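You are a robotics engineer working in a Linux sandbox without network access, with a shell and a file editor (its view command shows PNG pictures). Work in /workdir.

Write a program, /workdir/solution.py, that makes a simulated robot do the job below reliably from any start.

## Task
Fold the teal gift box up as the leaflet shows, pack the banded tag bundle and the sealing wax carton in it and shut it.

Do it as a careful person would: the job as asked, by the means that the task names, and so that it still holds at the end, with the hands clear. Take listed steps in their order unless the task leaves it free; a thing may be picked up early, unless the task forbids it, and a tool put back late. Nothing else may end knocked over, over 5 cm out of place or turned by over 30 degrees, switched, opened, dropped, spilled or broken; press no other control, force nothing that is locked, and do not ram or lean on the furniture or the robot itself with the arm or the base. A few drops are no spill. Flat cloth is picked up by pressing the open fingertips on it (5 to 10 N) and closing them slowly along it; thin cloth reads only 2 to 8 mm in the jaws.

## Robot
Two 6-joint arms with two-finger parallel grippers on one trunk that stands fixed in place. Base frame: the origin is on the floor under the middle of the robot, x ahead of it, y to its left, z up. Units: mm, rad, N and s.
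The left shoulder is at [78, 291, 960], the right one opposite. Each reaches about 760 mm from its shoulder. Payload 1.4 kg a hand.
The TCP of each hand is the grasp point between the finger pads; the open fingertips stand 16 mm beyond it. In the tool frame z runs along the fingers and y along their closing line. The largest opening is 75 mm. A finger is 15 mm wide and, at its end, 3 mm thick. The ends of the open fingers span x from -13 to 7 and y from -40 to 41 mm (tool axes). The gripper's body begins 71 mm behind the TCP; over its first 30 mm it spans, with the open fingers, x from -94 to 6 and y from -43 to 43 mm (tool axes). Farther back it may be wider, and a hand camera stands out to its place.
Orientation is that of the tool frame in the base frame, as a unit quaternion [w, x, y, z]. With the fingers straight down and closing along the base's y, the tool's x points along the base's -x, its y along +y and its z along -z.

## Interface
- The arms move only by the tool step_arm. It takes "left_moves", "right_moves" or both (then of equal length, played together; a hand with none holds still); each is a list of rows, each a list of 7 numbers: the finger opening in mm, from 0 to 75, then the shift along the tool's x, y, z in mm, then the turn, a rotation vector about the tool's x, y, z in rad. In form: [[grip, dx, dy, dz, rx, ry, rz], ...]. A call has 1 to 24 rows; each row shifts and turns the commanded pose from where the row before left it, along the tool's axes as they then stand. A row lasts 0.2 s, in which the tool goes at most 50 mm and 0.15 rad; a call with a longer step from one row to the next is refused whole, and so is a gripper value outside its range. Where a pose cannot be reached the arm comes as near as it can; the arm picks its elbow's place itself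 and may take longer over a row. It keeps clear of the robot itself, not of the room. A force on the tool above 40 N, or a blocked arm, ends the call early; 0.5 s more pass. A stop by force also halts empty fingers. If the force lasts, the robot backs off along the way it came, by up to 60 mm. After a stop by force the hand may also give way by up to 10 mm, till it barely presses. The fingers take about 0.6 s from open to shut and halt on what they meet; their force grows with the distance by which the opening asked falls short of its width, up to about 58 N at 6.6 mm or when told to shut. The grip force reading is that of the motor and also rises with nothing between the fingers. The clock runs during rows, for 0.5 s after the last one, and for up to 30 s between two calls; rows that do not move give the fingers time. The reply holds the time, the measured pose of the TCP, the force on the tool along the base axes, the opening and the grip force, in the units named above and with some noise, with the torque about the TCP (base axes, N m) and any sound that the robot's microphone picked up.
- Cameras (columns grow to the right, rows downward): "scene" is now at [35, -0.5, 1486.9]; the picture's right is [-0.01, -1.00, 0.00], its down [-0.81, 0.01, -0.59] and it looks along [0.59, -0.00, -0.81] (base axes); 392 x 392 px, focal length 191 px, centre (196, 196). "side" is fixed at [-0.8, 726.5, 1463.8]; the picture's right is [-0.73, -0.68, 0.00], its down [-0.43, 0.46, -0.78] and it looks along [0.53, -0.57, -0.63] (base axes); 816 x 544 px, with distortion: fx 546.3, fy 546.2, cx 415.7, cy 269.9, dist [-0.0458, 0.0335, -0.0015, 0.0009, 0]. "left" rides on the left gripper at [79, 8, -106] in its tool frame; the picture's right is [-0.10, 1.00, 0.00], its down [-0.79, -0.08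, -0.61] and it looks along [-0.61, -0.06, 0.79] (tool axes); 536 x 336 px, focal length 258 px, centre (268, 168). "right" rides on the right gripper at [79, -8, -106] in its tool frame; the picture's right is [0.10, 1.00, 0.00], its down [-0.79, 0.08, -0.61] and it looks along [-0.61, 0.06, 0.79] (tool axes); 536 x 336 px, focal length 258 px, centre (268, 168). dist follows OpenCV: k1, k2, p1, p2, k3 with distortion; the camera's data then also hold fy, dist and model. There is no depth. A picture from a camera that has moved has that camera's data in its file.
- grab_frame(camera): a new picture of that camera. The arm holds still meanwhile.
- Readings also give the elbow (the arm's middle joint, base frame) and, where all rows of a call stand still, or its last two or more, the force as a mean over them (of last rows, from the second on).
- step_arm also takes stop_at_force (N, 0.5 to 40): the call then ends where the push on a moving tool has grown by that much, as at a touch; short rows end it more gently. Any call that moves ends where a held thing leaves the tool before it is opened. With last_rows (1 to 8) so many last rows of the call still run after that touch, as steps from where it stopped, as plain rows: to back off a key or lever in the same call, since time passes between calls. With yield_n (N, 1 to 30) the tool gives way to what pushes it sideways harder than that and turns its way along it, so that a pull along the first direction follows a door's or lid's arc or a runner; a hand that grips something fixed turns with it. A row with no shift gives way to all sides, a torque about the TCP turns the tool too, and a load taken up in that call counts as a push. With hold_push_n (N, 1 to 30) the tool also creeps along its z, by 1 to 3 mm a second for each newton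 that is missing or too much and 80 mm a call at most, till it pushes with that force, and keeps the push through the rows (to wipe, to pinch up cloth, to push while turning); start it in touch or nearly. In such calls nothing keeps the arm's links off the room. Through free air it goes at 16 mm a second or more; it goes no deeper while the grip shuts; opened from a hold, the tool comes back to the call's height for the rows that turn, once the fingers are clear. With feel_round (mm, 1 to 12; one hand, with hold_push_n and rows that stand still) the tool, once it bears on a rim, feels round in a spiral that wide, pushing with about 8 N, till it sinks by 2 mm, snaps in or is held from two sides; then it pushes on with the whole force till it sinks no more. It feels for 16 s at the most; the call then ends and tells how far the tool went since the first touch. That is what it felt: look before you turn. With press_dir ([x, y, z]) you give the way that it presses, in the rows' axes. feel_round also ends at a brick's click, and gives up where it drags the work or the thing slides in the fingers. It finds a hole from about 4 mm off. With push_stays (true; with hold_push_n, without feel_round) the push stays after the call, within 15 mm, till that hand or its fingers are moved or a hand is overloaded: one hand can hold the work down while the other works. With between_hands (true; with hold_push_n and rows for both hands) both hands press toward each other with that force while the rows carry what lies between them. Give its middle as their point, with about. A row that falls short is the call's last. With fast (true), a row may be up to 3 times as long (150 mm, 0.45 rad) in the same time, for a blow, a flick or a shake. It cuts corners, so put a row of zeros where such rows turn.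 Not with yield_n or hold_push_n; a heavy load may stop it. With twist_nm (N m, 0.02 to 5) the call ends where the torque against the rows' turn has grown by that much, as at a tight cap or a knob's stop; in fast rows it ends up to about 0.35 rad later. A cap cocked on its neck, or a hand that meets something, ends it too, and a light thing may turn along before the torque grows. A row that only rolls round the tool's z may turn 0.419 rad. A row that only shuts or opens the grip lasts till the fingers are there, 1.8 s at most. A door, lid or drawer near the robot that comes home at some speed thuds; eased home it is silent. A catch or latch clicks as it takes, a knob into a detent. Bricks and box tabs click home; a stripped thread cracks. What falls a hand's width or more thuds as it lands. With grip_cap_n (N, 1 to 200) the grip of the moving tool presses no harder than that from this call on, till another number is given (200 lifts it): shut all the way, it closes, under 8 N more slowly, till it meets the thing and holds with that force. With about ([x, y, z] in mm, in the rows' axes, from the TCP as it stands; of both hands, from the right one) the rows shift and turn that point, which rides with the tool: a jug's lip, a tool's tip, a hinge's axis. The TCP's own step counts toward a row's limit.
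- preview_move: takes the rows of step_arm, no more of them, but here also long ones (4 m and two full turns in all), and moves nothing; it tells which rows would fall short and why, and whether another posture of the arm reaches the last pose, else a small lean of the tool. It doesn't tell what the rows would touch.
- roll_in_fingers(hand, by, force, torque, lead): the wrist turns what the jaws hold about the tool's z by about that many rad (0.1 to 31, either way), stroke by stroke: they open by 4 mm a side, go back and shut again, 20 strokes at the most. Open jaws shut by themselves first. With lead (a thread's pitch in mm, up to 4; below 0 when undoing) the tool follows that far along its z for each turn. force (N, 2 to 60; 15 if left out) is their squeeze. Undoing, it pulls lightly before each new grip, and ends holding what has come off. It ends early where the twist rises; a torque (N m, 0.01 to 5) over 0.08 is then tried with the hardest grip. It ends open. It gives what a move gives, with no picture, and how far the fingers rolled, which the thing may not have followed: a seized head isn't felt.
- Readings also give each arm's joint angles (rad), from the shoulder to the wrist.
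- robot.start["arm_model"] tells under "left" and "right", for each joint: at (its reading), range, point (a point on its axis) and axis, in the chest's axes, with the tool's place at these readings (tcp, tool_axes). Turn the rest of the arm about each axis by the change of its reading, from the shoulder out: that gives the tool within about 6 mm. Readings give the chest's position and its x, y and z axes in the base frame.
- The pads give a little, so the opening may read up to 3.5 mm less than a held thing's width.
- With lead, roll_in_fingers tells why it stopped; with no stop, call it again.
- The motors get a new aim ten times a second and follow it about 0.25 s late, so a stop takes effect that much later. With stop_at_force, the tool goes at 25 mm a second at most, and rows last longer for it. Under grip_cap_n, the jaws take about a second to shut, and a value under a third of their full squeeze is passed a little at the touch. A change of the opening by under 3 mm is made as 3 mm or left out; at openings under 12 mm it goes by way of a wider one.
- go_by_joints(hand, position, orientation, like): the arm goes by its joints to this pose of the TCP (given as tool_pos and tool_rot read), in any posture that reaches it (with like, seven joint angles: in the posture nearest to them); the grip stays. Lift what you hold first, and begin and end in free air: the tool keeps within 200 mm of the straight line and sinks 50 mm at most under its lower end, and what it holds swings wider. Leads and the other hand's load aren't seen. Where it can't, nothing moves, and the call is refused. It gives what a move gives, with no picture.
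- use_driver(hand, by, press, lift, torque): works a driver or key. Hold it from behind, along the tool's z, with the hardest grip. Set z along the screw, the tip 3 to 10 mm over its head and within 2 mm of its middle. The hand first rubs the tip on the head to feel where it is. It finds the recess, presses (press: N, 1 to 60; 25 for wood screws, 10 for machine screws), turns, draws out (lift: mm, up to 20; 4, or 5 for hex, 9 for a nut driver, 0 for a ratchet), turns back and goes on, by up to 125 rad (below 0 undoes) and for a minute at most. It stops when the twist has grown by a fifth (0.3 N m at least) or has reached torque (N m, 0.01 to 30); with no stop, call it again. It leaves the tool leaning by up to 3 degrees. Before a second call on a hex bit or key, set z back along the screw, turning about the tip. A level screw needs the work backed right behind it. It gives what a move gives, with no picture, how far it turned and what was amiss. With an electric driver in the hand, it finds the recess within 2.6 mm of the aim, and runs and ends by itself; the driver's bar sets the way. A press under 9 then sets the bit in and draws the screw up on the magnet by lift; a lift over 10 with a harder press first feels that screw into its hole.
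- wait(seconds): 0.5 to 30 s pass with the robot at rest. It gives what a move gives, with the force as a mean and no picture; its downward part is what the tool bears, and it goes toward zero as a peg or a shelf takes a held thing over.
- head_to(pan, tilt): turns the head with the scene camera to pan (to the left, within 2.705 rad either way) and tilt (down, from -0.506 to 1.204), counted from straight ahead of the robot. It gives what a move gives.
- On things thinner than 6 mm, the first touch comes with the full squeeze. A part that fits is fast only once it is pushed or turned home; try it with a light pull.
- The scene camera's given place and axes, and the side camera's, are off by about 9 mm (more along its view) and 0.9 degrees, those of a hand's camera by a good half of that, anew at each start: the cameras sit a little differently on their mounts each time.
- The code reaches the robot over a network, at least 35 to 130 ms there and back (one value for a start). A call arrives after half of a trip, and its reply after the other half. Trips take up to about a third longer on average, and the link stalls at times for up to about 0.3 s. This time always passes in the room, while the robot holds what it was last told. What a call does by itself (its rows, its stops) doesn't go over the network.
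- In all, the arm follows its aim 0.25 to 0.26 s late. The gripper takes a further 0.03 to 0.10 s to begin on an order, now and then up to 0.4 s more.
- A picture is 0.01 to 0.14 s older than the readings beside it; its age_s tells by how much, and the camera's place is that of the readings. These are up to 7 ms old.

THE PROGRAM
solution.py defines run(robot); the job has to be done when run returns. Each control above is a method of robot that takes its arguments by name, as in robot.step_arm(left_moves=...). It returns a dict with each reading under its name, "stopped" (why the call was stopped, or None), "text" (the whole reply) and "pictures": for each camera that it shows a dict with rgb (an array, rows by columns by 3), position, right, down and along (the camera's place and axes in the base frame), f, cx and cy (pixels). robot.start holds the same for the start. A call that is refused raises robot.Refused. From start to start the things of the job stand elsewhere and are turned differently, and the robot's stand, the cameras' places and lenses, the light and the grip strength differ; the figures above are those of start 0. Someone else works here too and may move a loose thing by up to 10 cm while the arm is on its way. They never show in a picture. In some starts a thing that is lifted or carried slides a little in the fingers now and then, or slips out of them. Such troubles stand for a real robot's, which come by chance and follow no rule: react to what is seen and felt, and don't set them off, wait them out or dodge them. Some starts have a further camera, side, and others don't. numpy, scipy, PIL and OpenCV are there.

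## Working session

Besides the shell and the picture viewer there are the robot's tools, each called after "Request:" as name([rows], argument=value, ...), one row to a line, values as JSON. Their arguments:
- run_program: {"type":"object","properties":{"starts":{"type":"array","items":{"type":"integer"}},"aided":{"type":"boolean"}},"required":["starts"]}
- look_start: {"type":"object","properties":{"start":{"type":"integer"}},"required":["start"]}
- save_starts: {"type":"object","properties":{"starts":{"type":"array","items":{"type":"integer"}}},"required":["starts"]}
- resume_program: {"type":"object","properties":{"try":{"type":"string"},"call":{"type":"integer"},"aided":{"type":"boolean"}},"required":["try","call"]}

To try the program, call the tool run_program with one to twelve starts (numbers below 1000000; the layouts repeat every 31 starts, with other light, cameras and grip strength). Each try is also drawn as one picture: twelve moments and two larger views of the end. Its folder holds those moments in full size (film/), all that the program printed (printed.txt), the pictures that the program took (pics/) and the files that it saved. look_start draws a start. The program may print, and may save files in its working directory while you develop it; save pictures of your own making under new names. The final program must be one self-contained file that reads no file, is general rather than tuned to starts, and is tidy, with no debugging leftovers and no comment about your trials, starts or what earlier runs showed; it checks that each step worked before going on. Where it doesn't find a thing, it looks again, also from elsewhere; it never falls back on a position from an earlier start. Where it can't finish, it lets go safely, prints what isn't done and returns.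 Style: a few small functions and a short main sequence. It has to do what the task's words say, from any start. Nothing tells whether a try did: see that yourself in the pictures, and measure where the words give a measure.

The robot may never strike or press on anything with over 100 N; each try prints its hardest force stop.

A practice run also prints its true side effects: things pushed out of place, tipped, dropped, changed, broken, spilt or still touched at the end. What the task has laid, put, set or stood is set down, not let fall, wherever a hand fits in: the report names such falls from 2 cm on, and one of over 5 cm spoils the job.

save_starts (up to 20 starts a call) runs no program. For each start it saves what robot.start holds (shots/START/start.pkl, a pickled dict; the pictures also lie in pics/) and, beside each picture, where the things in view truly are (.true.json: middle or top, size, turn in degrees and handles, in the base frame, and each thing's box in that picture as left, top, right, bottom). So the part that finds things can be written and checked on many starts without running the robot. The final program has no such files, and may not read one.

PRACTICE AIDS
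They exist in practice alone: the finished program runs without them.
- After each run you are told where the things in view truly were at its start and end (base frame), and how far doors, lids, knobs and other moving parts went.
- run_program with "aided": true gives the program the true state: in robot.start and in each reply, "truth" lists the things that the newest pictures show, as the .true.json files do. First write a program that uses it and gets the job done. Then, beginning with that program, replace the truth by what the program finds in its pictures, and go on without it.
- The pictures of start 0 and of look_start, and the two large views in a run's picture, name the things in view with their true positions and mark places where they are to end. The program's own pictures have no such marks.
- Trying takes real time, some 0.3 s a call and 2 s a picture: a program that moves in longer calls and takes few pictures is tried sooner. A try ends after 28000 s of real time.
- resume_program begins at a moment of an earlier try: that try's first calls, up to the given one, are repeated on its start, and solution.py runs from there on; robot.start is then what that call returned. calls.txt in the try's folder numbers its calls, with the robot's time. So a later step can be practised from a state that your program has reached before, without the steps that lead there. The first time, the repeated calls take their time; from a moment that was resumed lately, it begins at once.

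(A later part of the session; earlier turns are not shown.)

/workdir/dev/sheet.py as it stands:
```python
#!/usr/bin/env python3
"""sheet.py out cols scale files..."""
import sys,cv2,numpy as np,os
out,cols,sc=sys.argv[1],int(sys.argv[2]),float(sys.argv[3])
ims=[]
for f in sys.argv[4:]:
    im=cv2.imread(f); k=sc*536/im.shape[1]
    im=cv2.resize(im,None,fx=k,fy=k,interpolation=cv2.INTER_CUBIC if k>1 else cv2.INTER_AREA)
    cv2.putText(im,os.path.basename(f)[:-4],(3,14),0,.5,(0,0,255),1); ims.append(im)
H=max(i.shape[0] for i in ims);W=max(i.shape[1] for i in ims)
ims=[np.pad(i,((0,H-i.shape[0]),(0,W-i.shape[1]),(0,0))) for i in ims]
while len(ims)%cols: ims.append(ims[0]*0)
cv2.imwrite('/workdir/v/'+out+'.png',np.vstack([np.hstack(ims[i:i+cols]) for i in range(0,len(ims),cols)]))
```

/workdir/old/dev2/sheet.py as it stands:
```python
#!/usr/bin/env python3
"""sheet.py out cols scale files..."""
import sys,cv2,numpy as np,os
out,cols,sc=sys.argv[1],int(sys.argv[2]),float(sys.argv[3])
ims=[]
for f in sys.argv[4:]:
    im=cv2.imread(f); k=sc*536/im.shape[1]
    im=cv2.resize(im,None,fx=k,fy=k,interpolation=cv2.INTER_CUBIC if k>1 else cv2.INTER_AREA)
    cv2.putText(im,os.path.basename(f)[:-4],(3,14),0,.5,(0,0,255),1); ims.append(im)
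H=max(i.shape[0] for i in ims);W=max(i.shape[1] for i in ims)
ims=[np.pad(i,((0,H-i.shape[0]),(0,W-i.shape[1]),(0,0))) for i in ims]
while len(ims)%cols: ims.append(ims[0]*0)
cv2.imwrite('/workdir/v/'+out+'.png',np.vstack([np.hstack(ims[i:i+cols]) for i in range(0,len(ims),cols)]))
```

```bash
cd /workdir; python3 dev/sheet.py a 4 1.1 runs/050_start2/d1*_r_squeeze.jpg runs/050_start5/d174*.jpg runs/050_start5/d201*.jpg runs/050_start6/d195*.jpg runs/050_start6/d208*.jpg; cat src/d_move.py
```

```text
# ---------------------------------------------------------------- moving

APART = 45          # mm that the arms keep between them


class Aim:
    """A point of the tool at a place, with the tool's axes, its opening and the force it pushes with.

    `pace` is in mm a row. `grip` is the opening to ask for where the jaws are to press on something.
    """

    def __init__(self, place, axes, opening, point=FINGERTIPS, push=(0, 0, 0), pace=40, grip=None):
        self.place, self.axes, self.opening, self.grip = vec(*place), axes, opening, grip
        self.point, self.push, self.pace = vec(*point), vec(*push), pace

    def tool(self):
        return pose(self.place - self.axes @ self.point, self.axes)

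    def order(self):
        return self.opening if self.grip is None else self.grip

    def balls(self, coarse=False):
        return moved(self.tool(), hand_balls(round(self.opening), coarse))

    def but(self, **changes):
        return Aim(**{**vars(self), **changes})

    def shifted(self, *by):
        return self.but(place=self.place + by)

    def eased(self, *by):
        """The same without a push, and perhaps shifted."""
        return self.but(place=self.place + (by or 0), push=(0, 0, 0), pace=30)

    def seen_from(self, frame):
        return self.but(place=apply(frame, self.place), axes=frame[:3, :3] @ self.axes, push=frame[:3, :3] @ self.push)


def still(aim, rows):
    """Keeps an aim up for some rows, stirring a little against the joints' friction."""
    return [aim.shifted(0, 0, .3 * (i % 2)) for i in range(rows)]


def landing(aim):
    """Comes down on a spot without a push, which would lead the soft arm astray in the air, and presses only then."""
    touch = aim.eased(0, 0, -3).but(pace=5)
    return [aim.eased(0, 0, 9), touch, touch.shifted(0, 0, -.3), aim.but(push=aim.push * min(1, 5 / norm(aim.push))), aim]


class Arm:
    """Turns wanted joint angles into rows, allowing for the joints' friction and give."""

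    def __init__(self, hand):
        self.hand, self.slack, self.bias = hand, np.zeros(6), np.zeros(6)

    def read(self, reply):
        w, *axis = vec(*reply[self.hand + '_tool_rot'])
        turn = 2 * np.arctan2(norm(axis), w) * vec(*axis) / max(norm(axis), 1e-9)
        self.measured = pose(reply[self.hand + '_tool_pos'], rot(turn))
        self.q, self.width = backward(self.hand, self.measured), reply[self.hand + '_gripper_width']

    def start_afresh(self):
        self.wanted, self.command, self.push = self.q, self.measured, np.zeros(3)

    def bearable(self, q, point, push):
        """As much of a push as the arm can keep up between calls without counting as blocked."""
        lead = forward(self.hand, pushing(self.hand, q, point, push)) - forward(self.hand, q)
        return push * min(1, 82 / max(norm(lead[:3, 3]), 1))

    def command_for(self, q, point, push):
        self.slack = np.clip(self.slack + (q - self.wanted) / .002, -1, 1)
        self.wanted, self.push = q, push
        return forward(self.hand, pushing(self.hand, q, point, push) + STICTION * self.slack + self.bias)

    def rows_needed(self, command, speed):
        D = inv(self.command) @ command
        return int(max(norm(D[:3, 3]) / 49, norm(rotvec(D[:3, :3])) / .148) / speed) + 1

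    def rows_to(self, command, count):
        rows = []
        for left in range(count, 0, -1):
            D = inv(self.command) @ command
            row = np.r_[np.round(D[:3, 3] / left, 1), np.round(rotvec(D[:3, :3]) / left, 3)]
            self.command = self.command @ nudge(row)
            rows.append([float(self.opening), *map(float, row)])
        return rows


class Rig:
    """The robot, with what is known of it and of the box."""

    def __init__(self, robot):
        self.robot, self.arms, self.heard, self.table = robot, {h: Arm(h) for h in HANDS}, '', None
        pictures = robot.start['pictures']
        self.take(robot.start)
        for arm in self.arms.values():
            arm.start_afresh()
            arm.opening = 75
        self.given_mounts = {h: inv(self.arms[h].measured) @ camera_pose(pictures[h]) for h in HANDS}
        self.belief = Belief({h: find_mount(pictures[h], h) for h in HANDS})

    def take(self, reply):
        self.reply = reply
        for arm in self.arms.values():
            arm.read(reply)

    def tool(self, hand):
        return self.belief.tool(hand, self.arms[hand].q)

    def aimed(self, hand):
        return self.belief.tool(hand, self.arms[hand].wanted)

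    def send(self, rows, options):
        """Runs rows; tells whether all were done."""
        total = len(next(iter(rows.values())))
        for i in range(0, total, 24):
            self.take(self.robot.step_arm(**{h + '_moves': r[i:i + 24] for h, r in rows.items()}, **options))
            self.heard += str(self.reply.get('heard') or '')
            short = [h for h in rows if self.reply['stopped'] or any(key.startswith(h + ' hand') for key in self.reply)]
            if short:
                for h in short if i + 24 >= total else rows:
                    self.arms[h].start_afresh()
                return False
        return True

    def play(self, path, **options):
        """Runs a list of {hand: (joints, opening, point, push)}; tells whether all of it was done."""
        rows = {h: [] for h in path[0]}
        for i, moment in enumerate(path):
            pause, commands = i == len(path) - 1 or max(map(len, rows.values())) > 21, {}
            for h, (q, opening, point, push) in moment.items():
                arm = self.arms[h]
                arm.opening = np.clip(opening, 0, 75)
                commands[h] = arm.command_for(q, point, arm.bearable(q, point, push) if pause else push)
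            count = max(self.arms[h].rows_needed(commands[h], 2 if options.get('fast') else 1) for h in rows)
            rows = {h: rows[h] + self.arms[h].rows_to(commands[h], count) for h in rows}
            if pause:
                if not self.send(rows, options):
                    return False
                rows = {h: [] for h in rows}
        return True

    def go(self, ways, frame=None, **options):
        """Takes each hand straight through its list of aims, both in step. Aims are in the box's frame unless another is given."""
        frame = self.belief.box() if frame is None else frame
        now, path = {h: (self.aimed(h), self.arms[h].push) for h in ways}, []
        for aims in zip(*ways.values()):
            legs, count = {}, 1
            for h, aim in zip(ways, aims):
                aim, (T, push) = aim.seen_from(frame), now[h]
                start, turn = apply(T, aim.point), rotvec(aim.axes @ T[:3, :3].T)
                count = max(count, norm(aim.place - start) / aim.pace, norm(aim.tool()[:3, 3] - T[:3, 3]) / 40,
                            norm(turn) / min(.12, aim.pace / 250), norm(aim.push - push) / 6)
                legs[h], now[h] = (aim, start, T[:3, :3], turn, push), (aim.tool(), aim.push)
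            for t in np.linspace(0, 1, int(np.ceil(count - 1e-3)) + 1)[1:]:
                path.append({h: (self.belief.joints(h, aim.but(place=start + t * (aim.place - start), axes=rot(t * turn) @ R).tool()),
                                 aim.order(), aim.point, push + t * (aim.push - push))
                             for h, (aim, start, R, turn, push) in legs.items()})
        return self.play(path, **options)

    def outer_share(self, hand, aim):
        """What share of a downward push is borne by the finger that does not hold the aim's point."""
        across = turned(self.tool(hand), -2 * aim.point * (0, 1, 0)) / 1000
        force, torque = (vec(*self.reply[hand + key]) for key in ('_wrist_force', '_wrist_torque'))
        full = np.cross(across, (0, 0, max(force[2], 10)))
        return .5 + torque @ full / (full @ full)

    def off_aim(self, hand, aim):
        """By how much the hand's point lies beyond an aim, in the box's frame."""
        return apply(inv(self.belief.box()) @ self.tool(hand), aim.point) - aim.place

    def touched(self, hand, height):
        """Takes in that a fingertip rests on something so high above the table."""
        arm = self.arms[hand]
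        corners = [(x, side * (arm.width / 2 + thick), TIP) for x in (-8, 7) for side in (-1, 1) for thick in (0, 3)]

        def lowest(x):
            return apply(self.belief.tool(hand, arm.q, x), corners)[:, 2].min() - TABLE
        if abs(lowest(self.belief.x) - height) < 12:
            self.belief.learn(lowest, height, 1)

    def settle(self, hand):
        """Learns from a rest in free air by how much the arm misses its aim."""
        arm = self.arms[hand]
        arm.bias = np.clip(arm.bias + .5 * (arm.wanted - arm.q), -.012, .012)

    def reachable_above(self, hand, T, height):
        """Joint angles with the fingertips above those of T, leant outward as far as the wrist needs."""
        tips = apply(T, FINGERTIPS)
        tips[2] = max(tips[2], TABLE + height)
        out = tips - SHOULDER[hand]
        heading, best = np.degrees(np.arctan2(out[1], out[0])), None
        for lean in (*range(0, 61, 5), *range(-5, -31, -5)):
            q = self.belief.joints(hand, Aim(tips, leaning(lean, heading) @ T[:3, :3], 0).tool())
            if best is None or joint_room(q) > joint_room(best):
                best = q
            if joint_room(q) > .06:
                break
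        return best

    def between(self, hand, start, goal):
        """Joint angles from one posture to another, never lower than the line between both ends."""
        ends = [apply(forward(hand, q), FINGERTIPS) for q in (start, goal)]
        way = []
        for t in np.linspace(0, 1, int(max(abs(goal - start).max() / .2, norm(ends[1] - ends[0]) / 50)) + 2)[1:]:
            q = start + t * (goal - start)
            T = forward(hand, q)
            sunk = (1 - t) * ends[0][2] + t * ends[1][2] - apply(T, FINGERTIPS)[2]
            higher = backward(hand, pose((0, 0, sunk)) @ T)
            way.append(higher if sunk > 1 and joint_room(higher) > .02 else q)
        return way

    def commanded_balls(self, hand):
        arm = self.arms[hand]
        return arm_balls(hand, backward(hand, arm.command), arm.opening)

    def route(self, hand, goal, opening):
        """A way to those joint angles that keeps clear of the robot, the other arm and the box."""
        start, other = self.arms[hand].wanted, self.commanded_balls(OTHER[hand])
        frames, to_box, best = panel_frames(self.belief.angles()), inv(self.belief.box()), (-np.inf, None)

        def room(q):
            balls, own = arm_balls(hand, q, opening), moved(to_box @ self.belief.tool(hand, q), hand_balls(round(opening), True))
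            return min(body_room(hand, balls), gap(balls, other) - APART, box_gap(own, frames) - 8)

        def aside(q, swing, up):
            return self.reachable_above(hand, pose((0, 0, up)) @ self.belief.tool(hand, q - vec(swing, 0, 0, 0, 0, 0)), 0)

        enough = min(room(start), room(goal), 0) - 1
        for swing, up in ((0, 0), (.25, 0), (0, 80), (.5, 40), (.25, 150), (.8, 100), (.5, 220)):
            stops = [start, aside(start, swing, up), aside(goal, swing, up), goal] if swing or up else [start, goal]
            way = [q for a, b in zip(stops, stops[1:]) for q in self.between(hand, a, b)]
            least = min(map(room, way))
            if least > best[0] and min(map(joint_room, way)) > -.02:
                best = (least, way)
            if best[0] > enough:
                break
        return best[1] or [goal]

    def rise(self, hand, height):
        """Lifts a hand straight up if its fingertips are lower than that."""
        if apply(self.aimed(hand), FINGERTIPS)[2] < TABLE + height - 3:
            T = self.belief.tool(hand, self.reachable_above(hand, self.aimed(hand), height))
            self.go({hand: [Aim(apply(T, FINGERTIPS), T[:3, :3], self.arms[hand].opening)]}, pose())

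    def travel(self, hand, aim, height=80, frame=None, gently=False):
        """Takes a hand over the top of the box to rest above an aim."""
        frame = self.belief.box() if frame is None else frame
        goal = self.reachable_above(hand, frame @ aim.tool(), height)
        self.belief.new_posture(hand)
        for _ in range(3):
            self.rise(hand, min(height, 80))
            way = self.route(hand, goal, aim.opening)
            if self.play([{hand: (q, aim.order(), FINGERTIPS, np.zeros(3))} for q in way + way[-1:]], fast=not gently):
                return self.settle(hand)
            self.rise(hand, 130)
        raise Trouble(f'the {hand} arm cannot get through')

    def park(self, *hands):
        for h in hands:
            out = 50 if h == LEFT else -35
            aim = Aim(SHOULDER[h] + (290 * cos(out), 290 * sin(out), -20), hand_axes(90 + out, 20, out), 75)
            if norm(self.aimed(h)[:3, 3] - aim.tool()[:3, 3]) > 30:
                self.travel(h, aim, 190, pose())

    def picture(self, camera):
        picture = dict(self.robot.grab_frame(camera=camera)['pictures'][camera], name=camera)
        if camera in HANDS:
            picture['joints'] = backward(camera, camera_pose(picture) @ inv(self.given_mounts[camera]))
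        picture['arms'] = {h: (arm.q, arm.width) for h, arm in self.arms.items()}
        return self.prepared(picture)

    def prepared(self, picture):
        """Adds to a picture how teal each pixel is, with nan where the robot's own arms may be."""
        hidden, to_camera = np.zeros(picture['rgb'].shape[:2], np.uint8), inv(self.belief.camera(picture))
        for h, (q, width) in picture['arms'].items():
            balls = moved(to_camera @ self.belief.tool(h, q) @ inv(forward(h, q)), arm_balls(h, q, width, False))
            for ball in balls[balls[:, 2] > 50 + balls[:, 3]]:
                radius = (ball[3] + (1.5 if h == picture['name'] else 8)) * picture['f'] * norm(ball[:3]) / ball[2] ** 2
                cv2.circle(hidden, tuple(int(v) for v in project(picture, ball[:3])), int(radius) + 1, 1, -1)
        if picture['name'] in HANDS:
            hidden[int(project(picture, apply(inv(self.belief.mounts[picture['name']]), (8, 0, -63)))[1]):] = 1
        else:
            platform = apply(to_camera, [(x, y, 860) for x, y in ((160, 416), (160, -416), (0, -416), (0, 416))])
            cv2.fillConvexPoly(hidden, project(picture, platform).astype(np.int32), 1)
        picture['teal'], picture['blue'] = tealness(picture['rgb'])
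        picture['teal'][hidden > 0] = np.nan
        return picture

    def look(self, camera, picture=None):
        """Updates the belief from one picture; tells whether the box was seen as believed."""
        return self.belief.see(picture or self.picture(camera))
```

View /workdir/v/a.png

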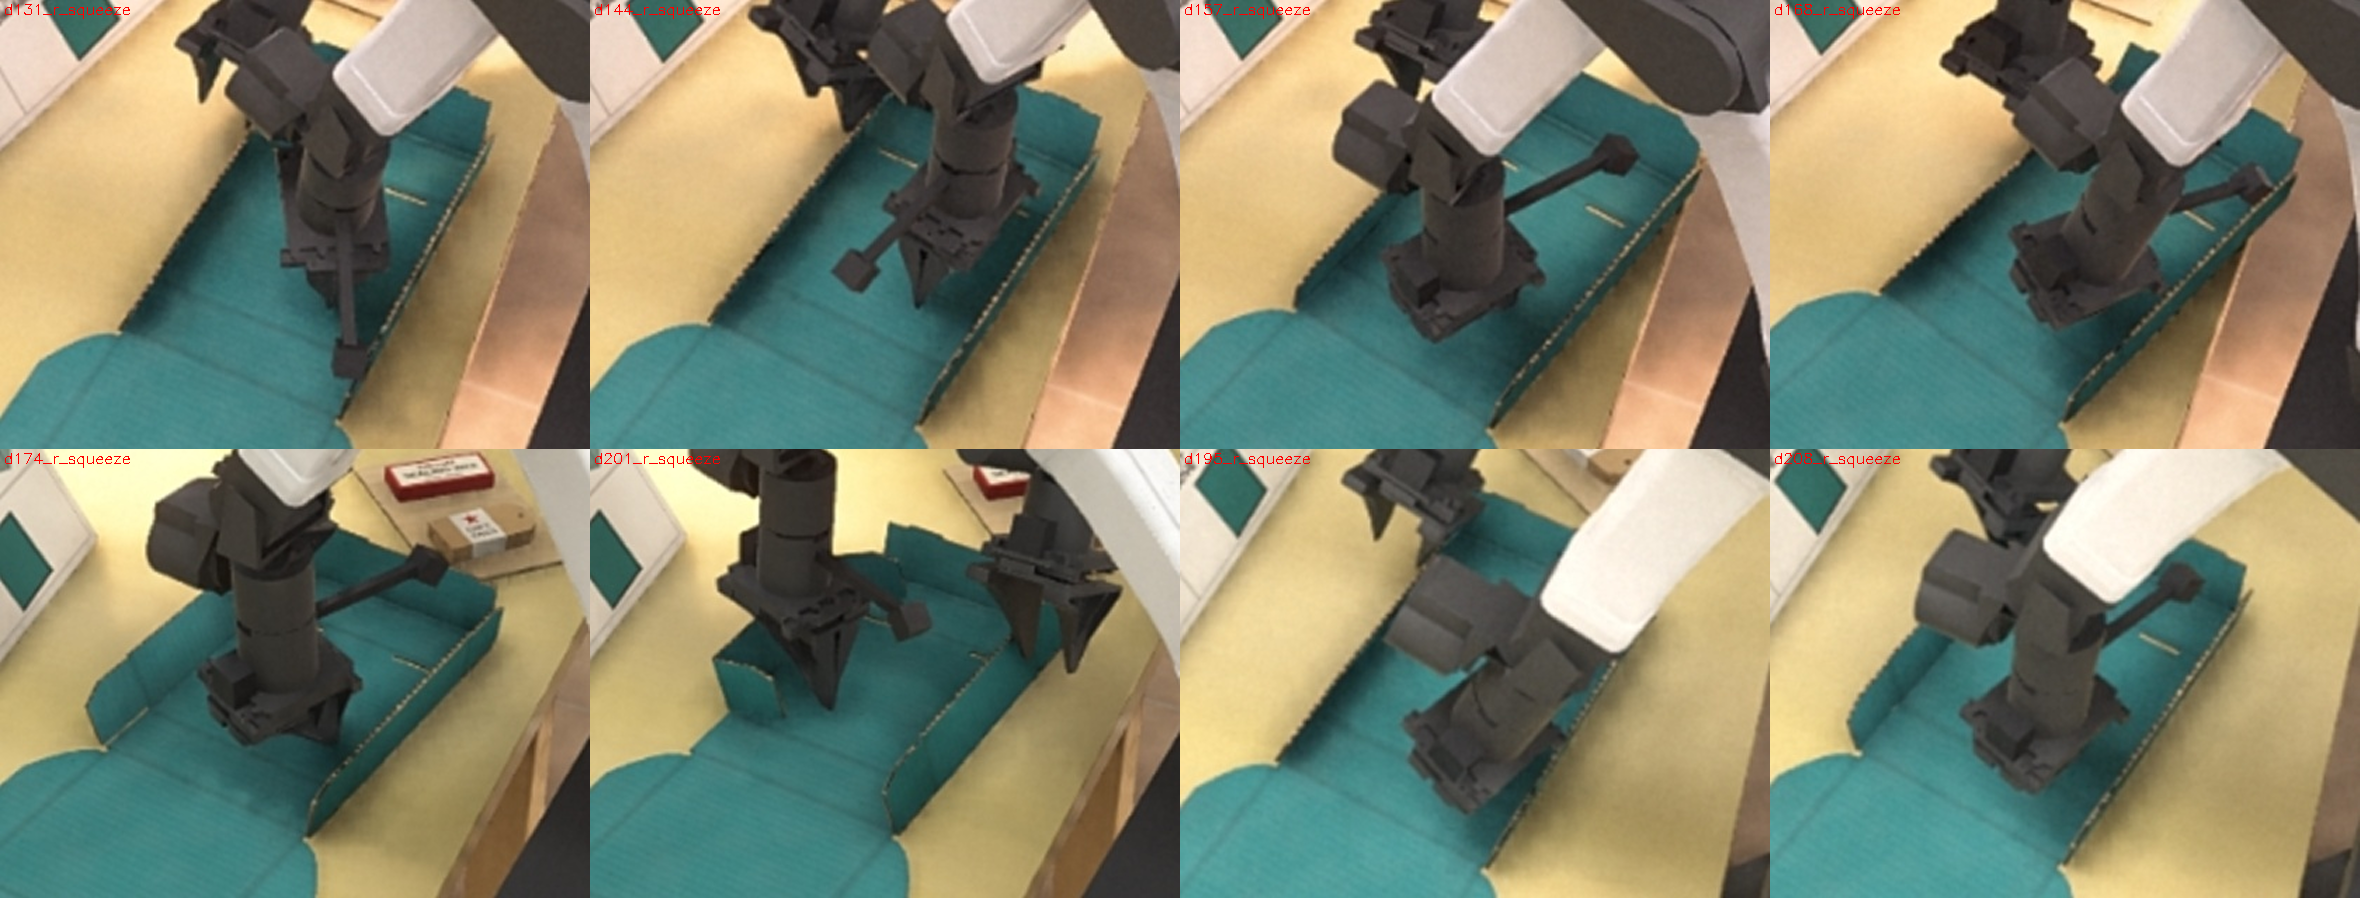

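```bash
cd /workdir; cat src/b_box.py; for k in 0 12 14 2 23 3 5 7; do echo "--- $k"; grep -E "^==|ear_move|squeeze|TROUBLE" runs/049_start$k/log.txt | cut -c1-130 | head -22; done
```

```text
# ---------------------------------------------------------------- the blank

HALF = 1.4          # half the card's thickness
SET = .55           # the share of a fold that a crease keeps


def mirrored(outline):
    return [(-u, v) for u, v in outline][::-1]


def make_panels():
    """For each panel: its parent, a point of its crease, the crease's direction and its outline, all lying flat."""
    def both(half):
        return half + mirrored(half)
    panels = {'base': (None, None, None, both([(94, -86.6), (94, 86.6)])),
              'front': ('base', (0, -86.6), (-1, 0), both([(95, -137.6), (95, -86.6)])),
              'top': ('front', (0, -137.6), (-1, 0), both([(91.5, -144.3), (91.5, -137.6)])),
              'inner': ('top', (0, -144.3), (-1, 0), both([(88, -192), (91, -144.3)])),
              'back': ('base', (0, 86.6), (1, 0), both([(94, 86.6), (94, 137.6)])),
              'lid': ('back', (0, 137.6), (1, 0), both([(89.6, 137.6), (89.6, 300.6)])),
              'flap': ('lid', (0, 300.6), (1, 0), both([(85, 300.6), (73, 343)]))}
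    ear = [(98, 83.3), (143.3, 83.3), (143.3, 121), (133.5, 141.3), (98, 141.3)]
    wing = [(89.6, 144), (101, 148), (113, 159), (124, 175), (132.5, 192), (132.5, 277), (89.6, 294)]
    for side, s, put in (('far', 1, list), ('near', -1, mirrored)):
        panels[side] = ('base', (94 * s, 0), (0, -s), put([(94, -83.3), (145.2, -83.3), (145.2, 83.3), (94, 83.3)]))
        panels[side + ' front ear'] = (side, (0, -83.3), (-1, 0), put([(u, -v) for u, v in ear][::-1]))
        panels[side + ' back ear'] = (side, (0, 83.3), (1, 0), put(ear))
        panels[side + ' wing'] = ('lid', (89.6 * s, 0), (0, -s), put(wing))
        panels[side + ' tab'] = ('inner', (0, -192), (-1, 0), put([(35, -195), (66, -195), (67.5, -192), (33.5, -192)]))
    return panels


PANELS = make_panels()
CREASES = [name for name in PANELS if name != 'base' and 'tab' not in name]


def panel_frames(angles):
    """For each panel the pose that takes its flat outline (at z = 0) to its place in the box's frame."""
    frames = {'base': pose((0, 0, HALF))}
    for name, (parent, point, axis, _) in PANELS.items():
        if parent:
            R, p = rot(np.radians(angles.get(name, 0)) * vec(*axis, 0)), vec(*point, 0)
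            frames[name] = frames[parent] @ pose(p - R @ p, R)
    return frames


def lineage(name):
    return [] if name == 'base' else [name] + lineage(PANELS[name][0])


def raised(points, z=0.):
    return np.c_[np.asarray(points, float)[:, :2], np.full(len(points), z)]


def edge_lines(outline):
    corners = np.array(outline, float)
    runs = np.roll(corners, -1, 0) - corners
    normals = np.c_[runs[:, 1], -runs[:, 0]] / norm(runs, axis=1)[:, None]
    return normals.T, (corners * normals).sum(1)


EDGES = {name: edge_lines(panel[3]) for name, panel in PANELS.items()}


def rim_samples(outline, step=5):
    """Points (u, v) along an outline, each with the outline's direction there and whether the card is cut there."""
    corners, samples = np.array(outline, float), []
    for a, b in zip(corners, np.roll(corners, -1, 0)):
        n, run = int(round(norm(b - a) / step)), (b - a) / norm(b - a)
        for point in a + (b - a) * (np.arange(n)[:, None] + .5) / n:
            beside = point + (run[1], -run[0])
            samples.append((*point, *run, not any((beside @ normals < levels).all() for normals, levels in EDGES.values())))
    return np.array(samples)


RIMS = {name: rim_samples(panel[3]) for name, panel in PANELS.items()}


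def panel_gap(balls, frames, name):
    """The distance between some balls and a panel, in the box's frame."""
    local, (normals, levels) = (balls[..., :3] - frames[name][:3, 3]) @ frames[name][:3, :3], EDGES[name]
    beside = np.maximum((local[..., :2] @ normals - levels).max(-1), 0)
    return (np.hypot(beside, np.maximum(abs(local[..., 2]) - HALF, 0)) - balls[..., 3]).min(-1)


def box_gap(balls, frames, skip=()):
    return np.min([panel_gap(balls, frames, name) for name in ('base', *CREASES) if name not in skip], 0)
--- 0
== survey
== fold near
== fold far
== fold top
== fold_ears
  > ear_move r fl1 le0 pi-30 s0.07 c0.04 pair0.08
188 380s   r above+down+push+squeeze e[22 -2 8] g42/0  top=10 far=111
  > ear_move l fl1 le10 pi0 s0.09 c0.02 pair0.09
215 428s   l above+down+push+squeeze e[14 5 7] g24/0  far=103
  > ear_move r fl1 le20 pi0 s0.08 c0.04 pair0.09
228 447s   r above+down+push+squeeze e[-18 -31 -6] g45/0  nfe=17 near=102 front=-3 box[448 169 2]
  > ear_move l fl1 le0 pi15 s0.11 c0.02 pair0.09
243 472s   l above+down+push+squeeze e[1 1 -0] g26/0  near=70 nbe=159
== raise_front
--- 12
== survey
== fold far
== fold near
== fold top
== fold_ears
  > ear_move r fl1 le0 pi-30 s0.06 c0.04 pair0.07
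146 332s   r above+down+push+squeeze e[-1 -1 3] g42/0  far=79 ffe=114
  > ear_move l fl1 le0 pi0 s0.13 c0.00 pair0.10
161 358s   l above+down+push+squeeze e[-1 2 -1] g23/1  fbe=158
  > ear_move r fl0 le0 pi15 s0.09 c0.02 pair0.10
187 401s   r above+down+push+squeeze e[-1 -6 0] g44/0  nfe=111
  > ear_move l fl1 le0 pi0 s0.13 c0.00 pair0.09
214 448s   l above+down+push+squeeze e[2 1 -0] g21/0  near=84 nbe=158
== raise_front
== lock_front
== roll_over
--- 14
== survey
== pack
--- 2
== survey
== fold far
== fold near
== fold top
== fold_ears
  > ear_move r fl1 le0 pi0 s0.13 c0.00 pair0.12
150 340s   r above+down+push+squeeze e[22 -32 5] g46/0  near=66 front=-2 far=110 ffe=9
  > ear_move l fl1 le0 pi0 s0.13 c0.00 pair0.12
180 388s   l above+down+push+squeeze e[12 5 4] g23/0  far=103 fbe=5
  > ear_move r fl0 le0 pi0 s0.13 c0.00 pair0.13
209 442s   r above+down+push+squeeze e[-24 -29 -2] g42/0  near=102 nfe=20 front=-3 top=2 box[388 126 19]
  > ear_move l fl1 le0 pi0 s0.13 c0.00 pair0.11
236 494s   l above+down+push+squeeze e[-8 4 0] g23/0  near=100 nbe=8 top=-0 box[390 74 -13]
== raise_front
--- 23
== survey
== fold near
== fold far
== fold top
== fold_ears
  > ear_move r fl1 le10 pi-30 s0.04 c0.07 pair0.06
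207 417s   r above+down+push+squeeze e[16 -10 7] g47/0  ffe=94 far=92 box[509 46 -15]
  > ear_move l fl1 le20 pi0 s0.06 c0.04 pair0.07
234 461s   l above+down+push+squeeze e[-2 3 0] g29/0  fbe=160 far=76
  > ear_move r fl1 le10 pi0 s0.11 c0.02 pair0.10
247 481s   r above+down+push+squeeze e[-26 -31 -4] g45/0  nfe=9 front=-2 near=108
  > ear_move l fl0 le10 pi-15 s0.09 c0.04 pair0.09
262 504s   l above+down+push+squeeze e[-15 11 -7] g22/0  near=95
--- 3
== survey
== fold far wing
== fold near wing
125 288s TROUBLE the near wing crease does not stay folded 
--- 5
== survey
== pack
111 177s TROUBLE the sealing wax carton and the banded tag bundle could not be put in 
--- 7
== survey
== fold far wing
== fold near wing
== fold flap
== crease_lid
```

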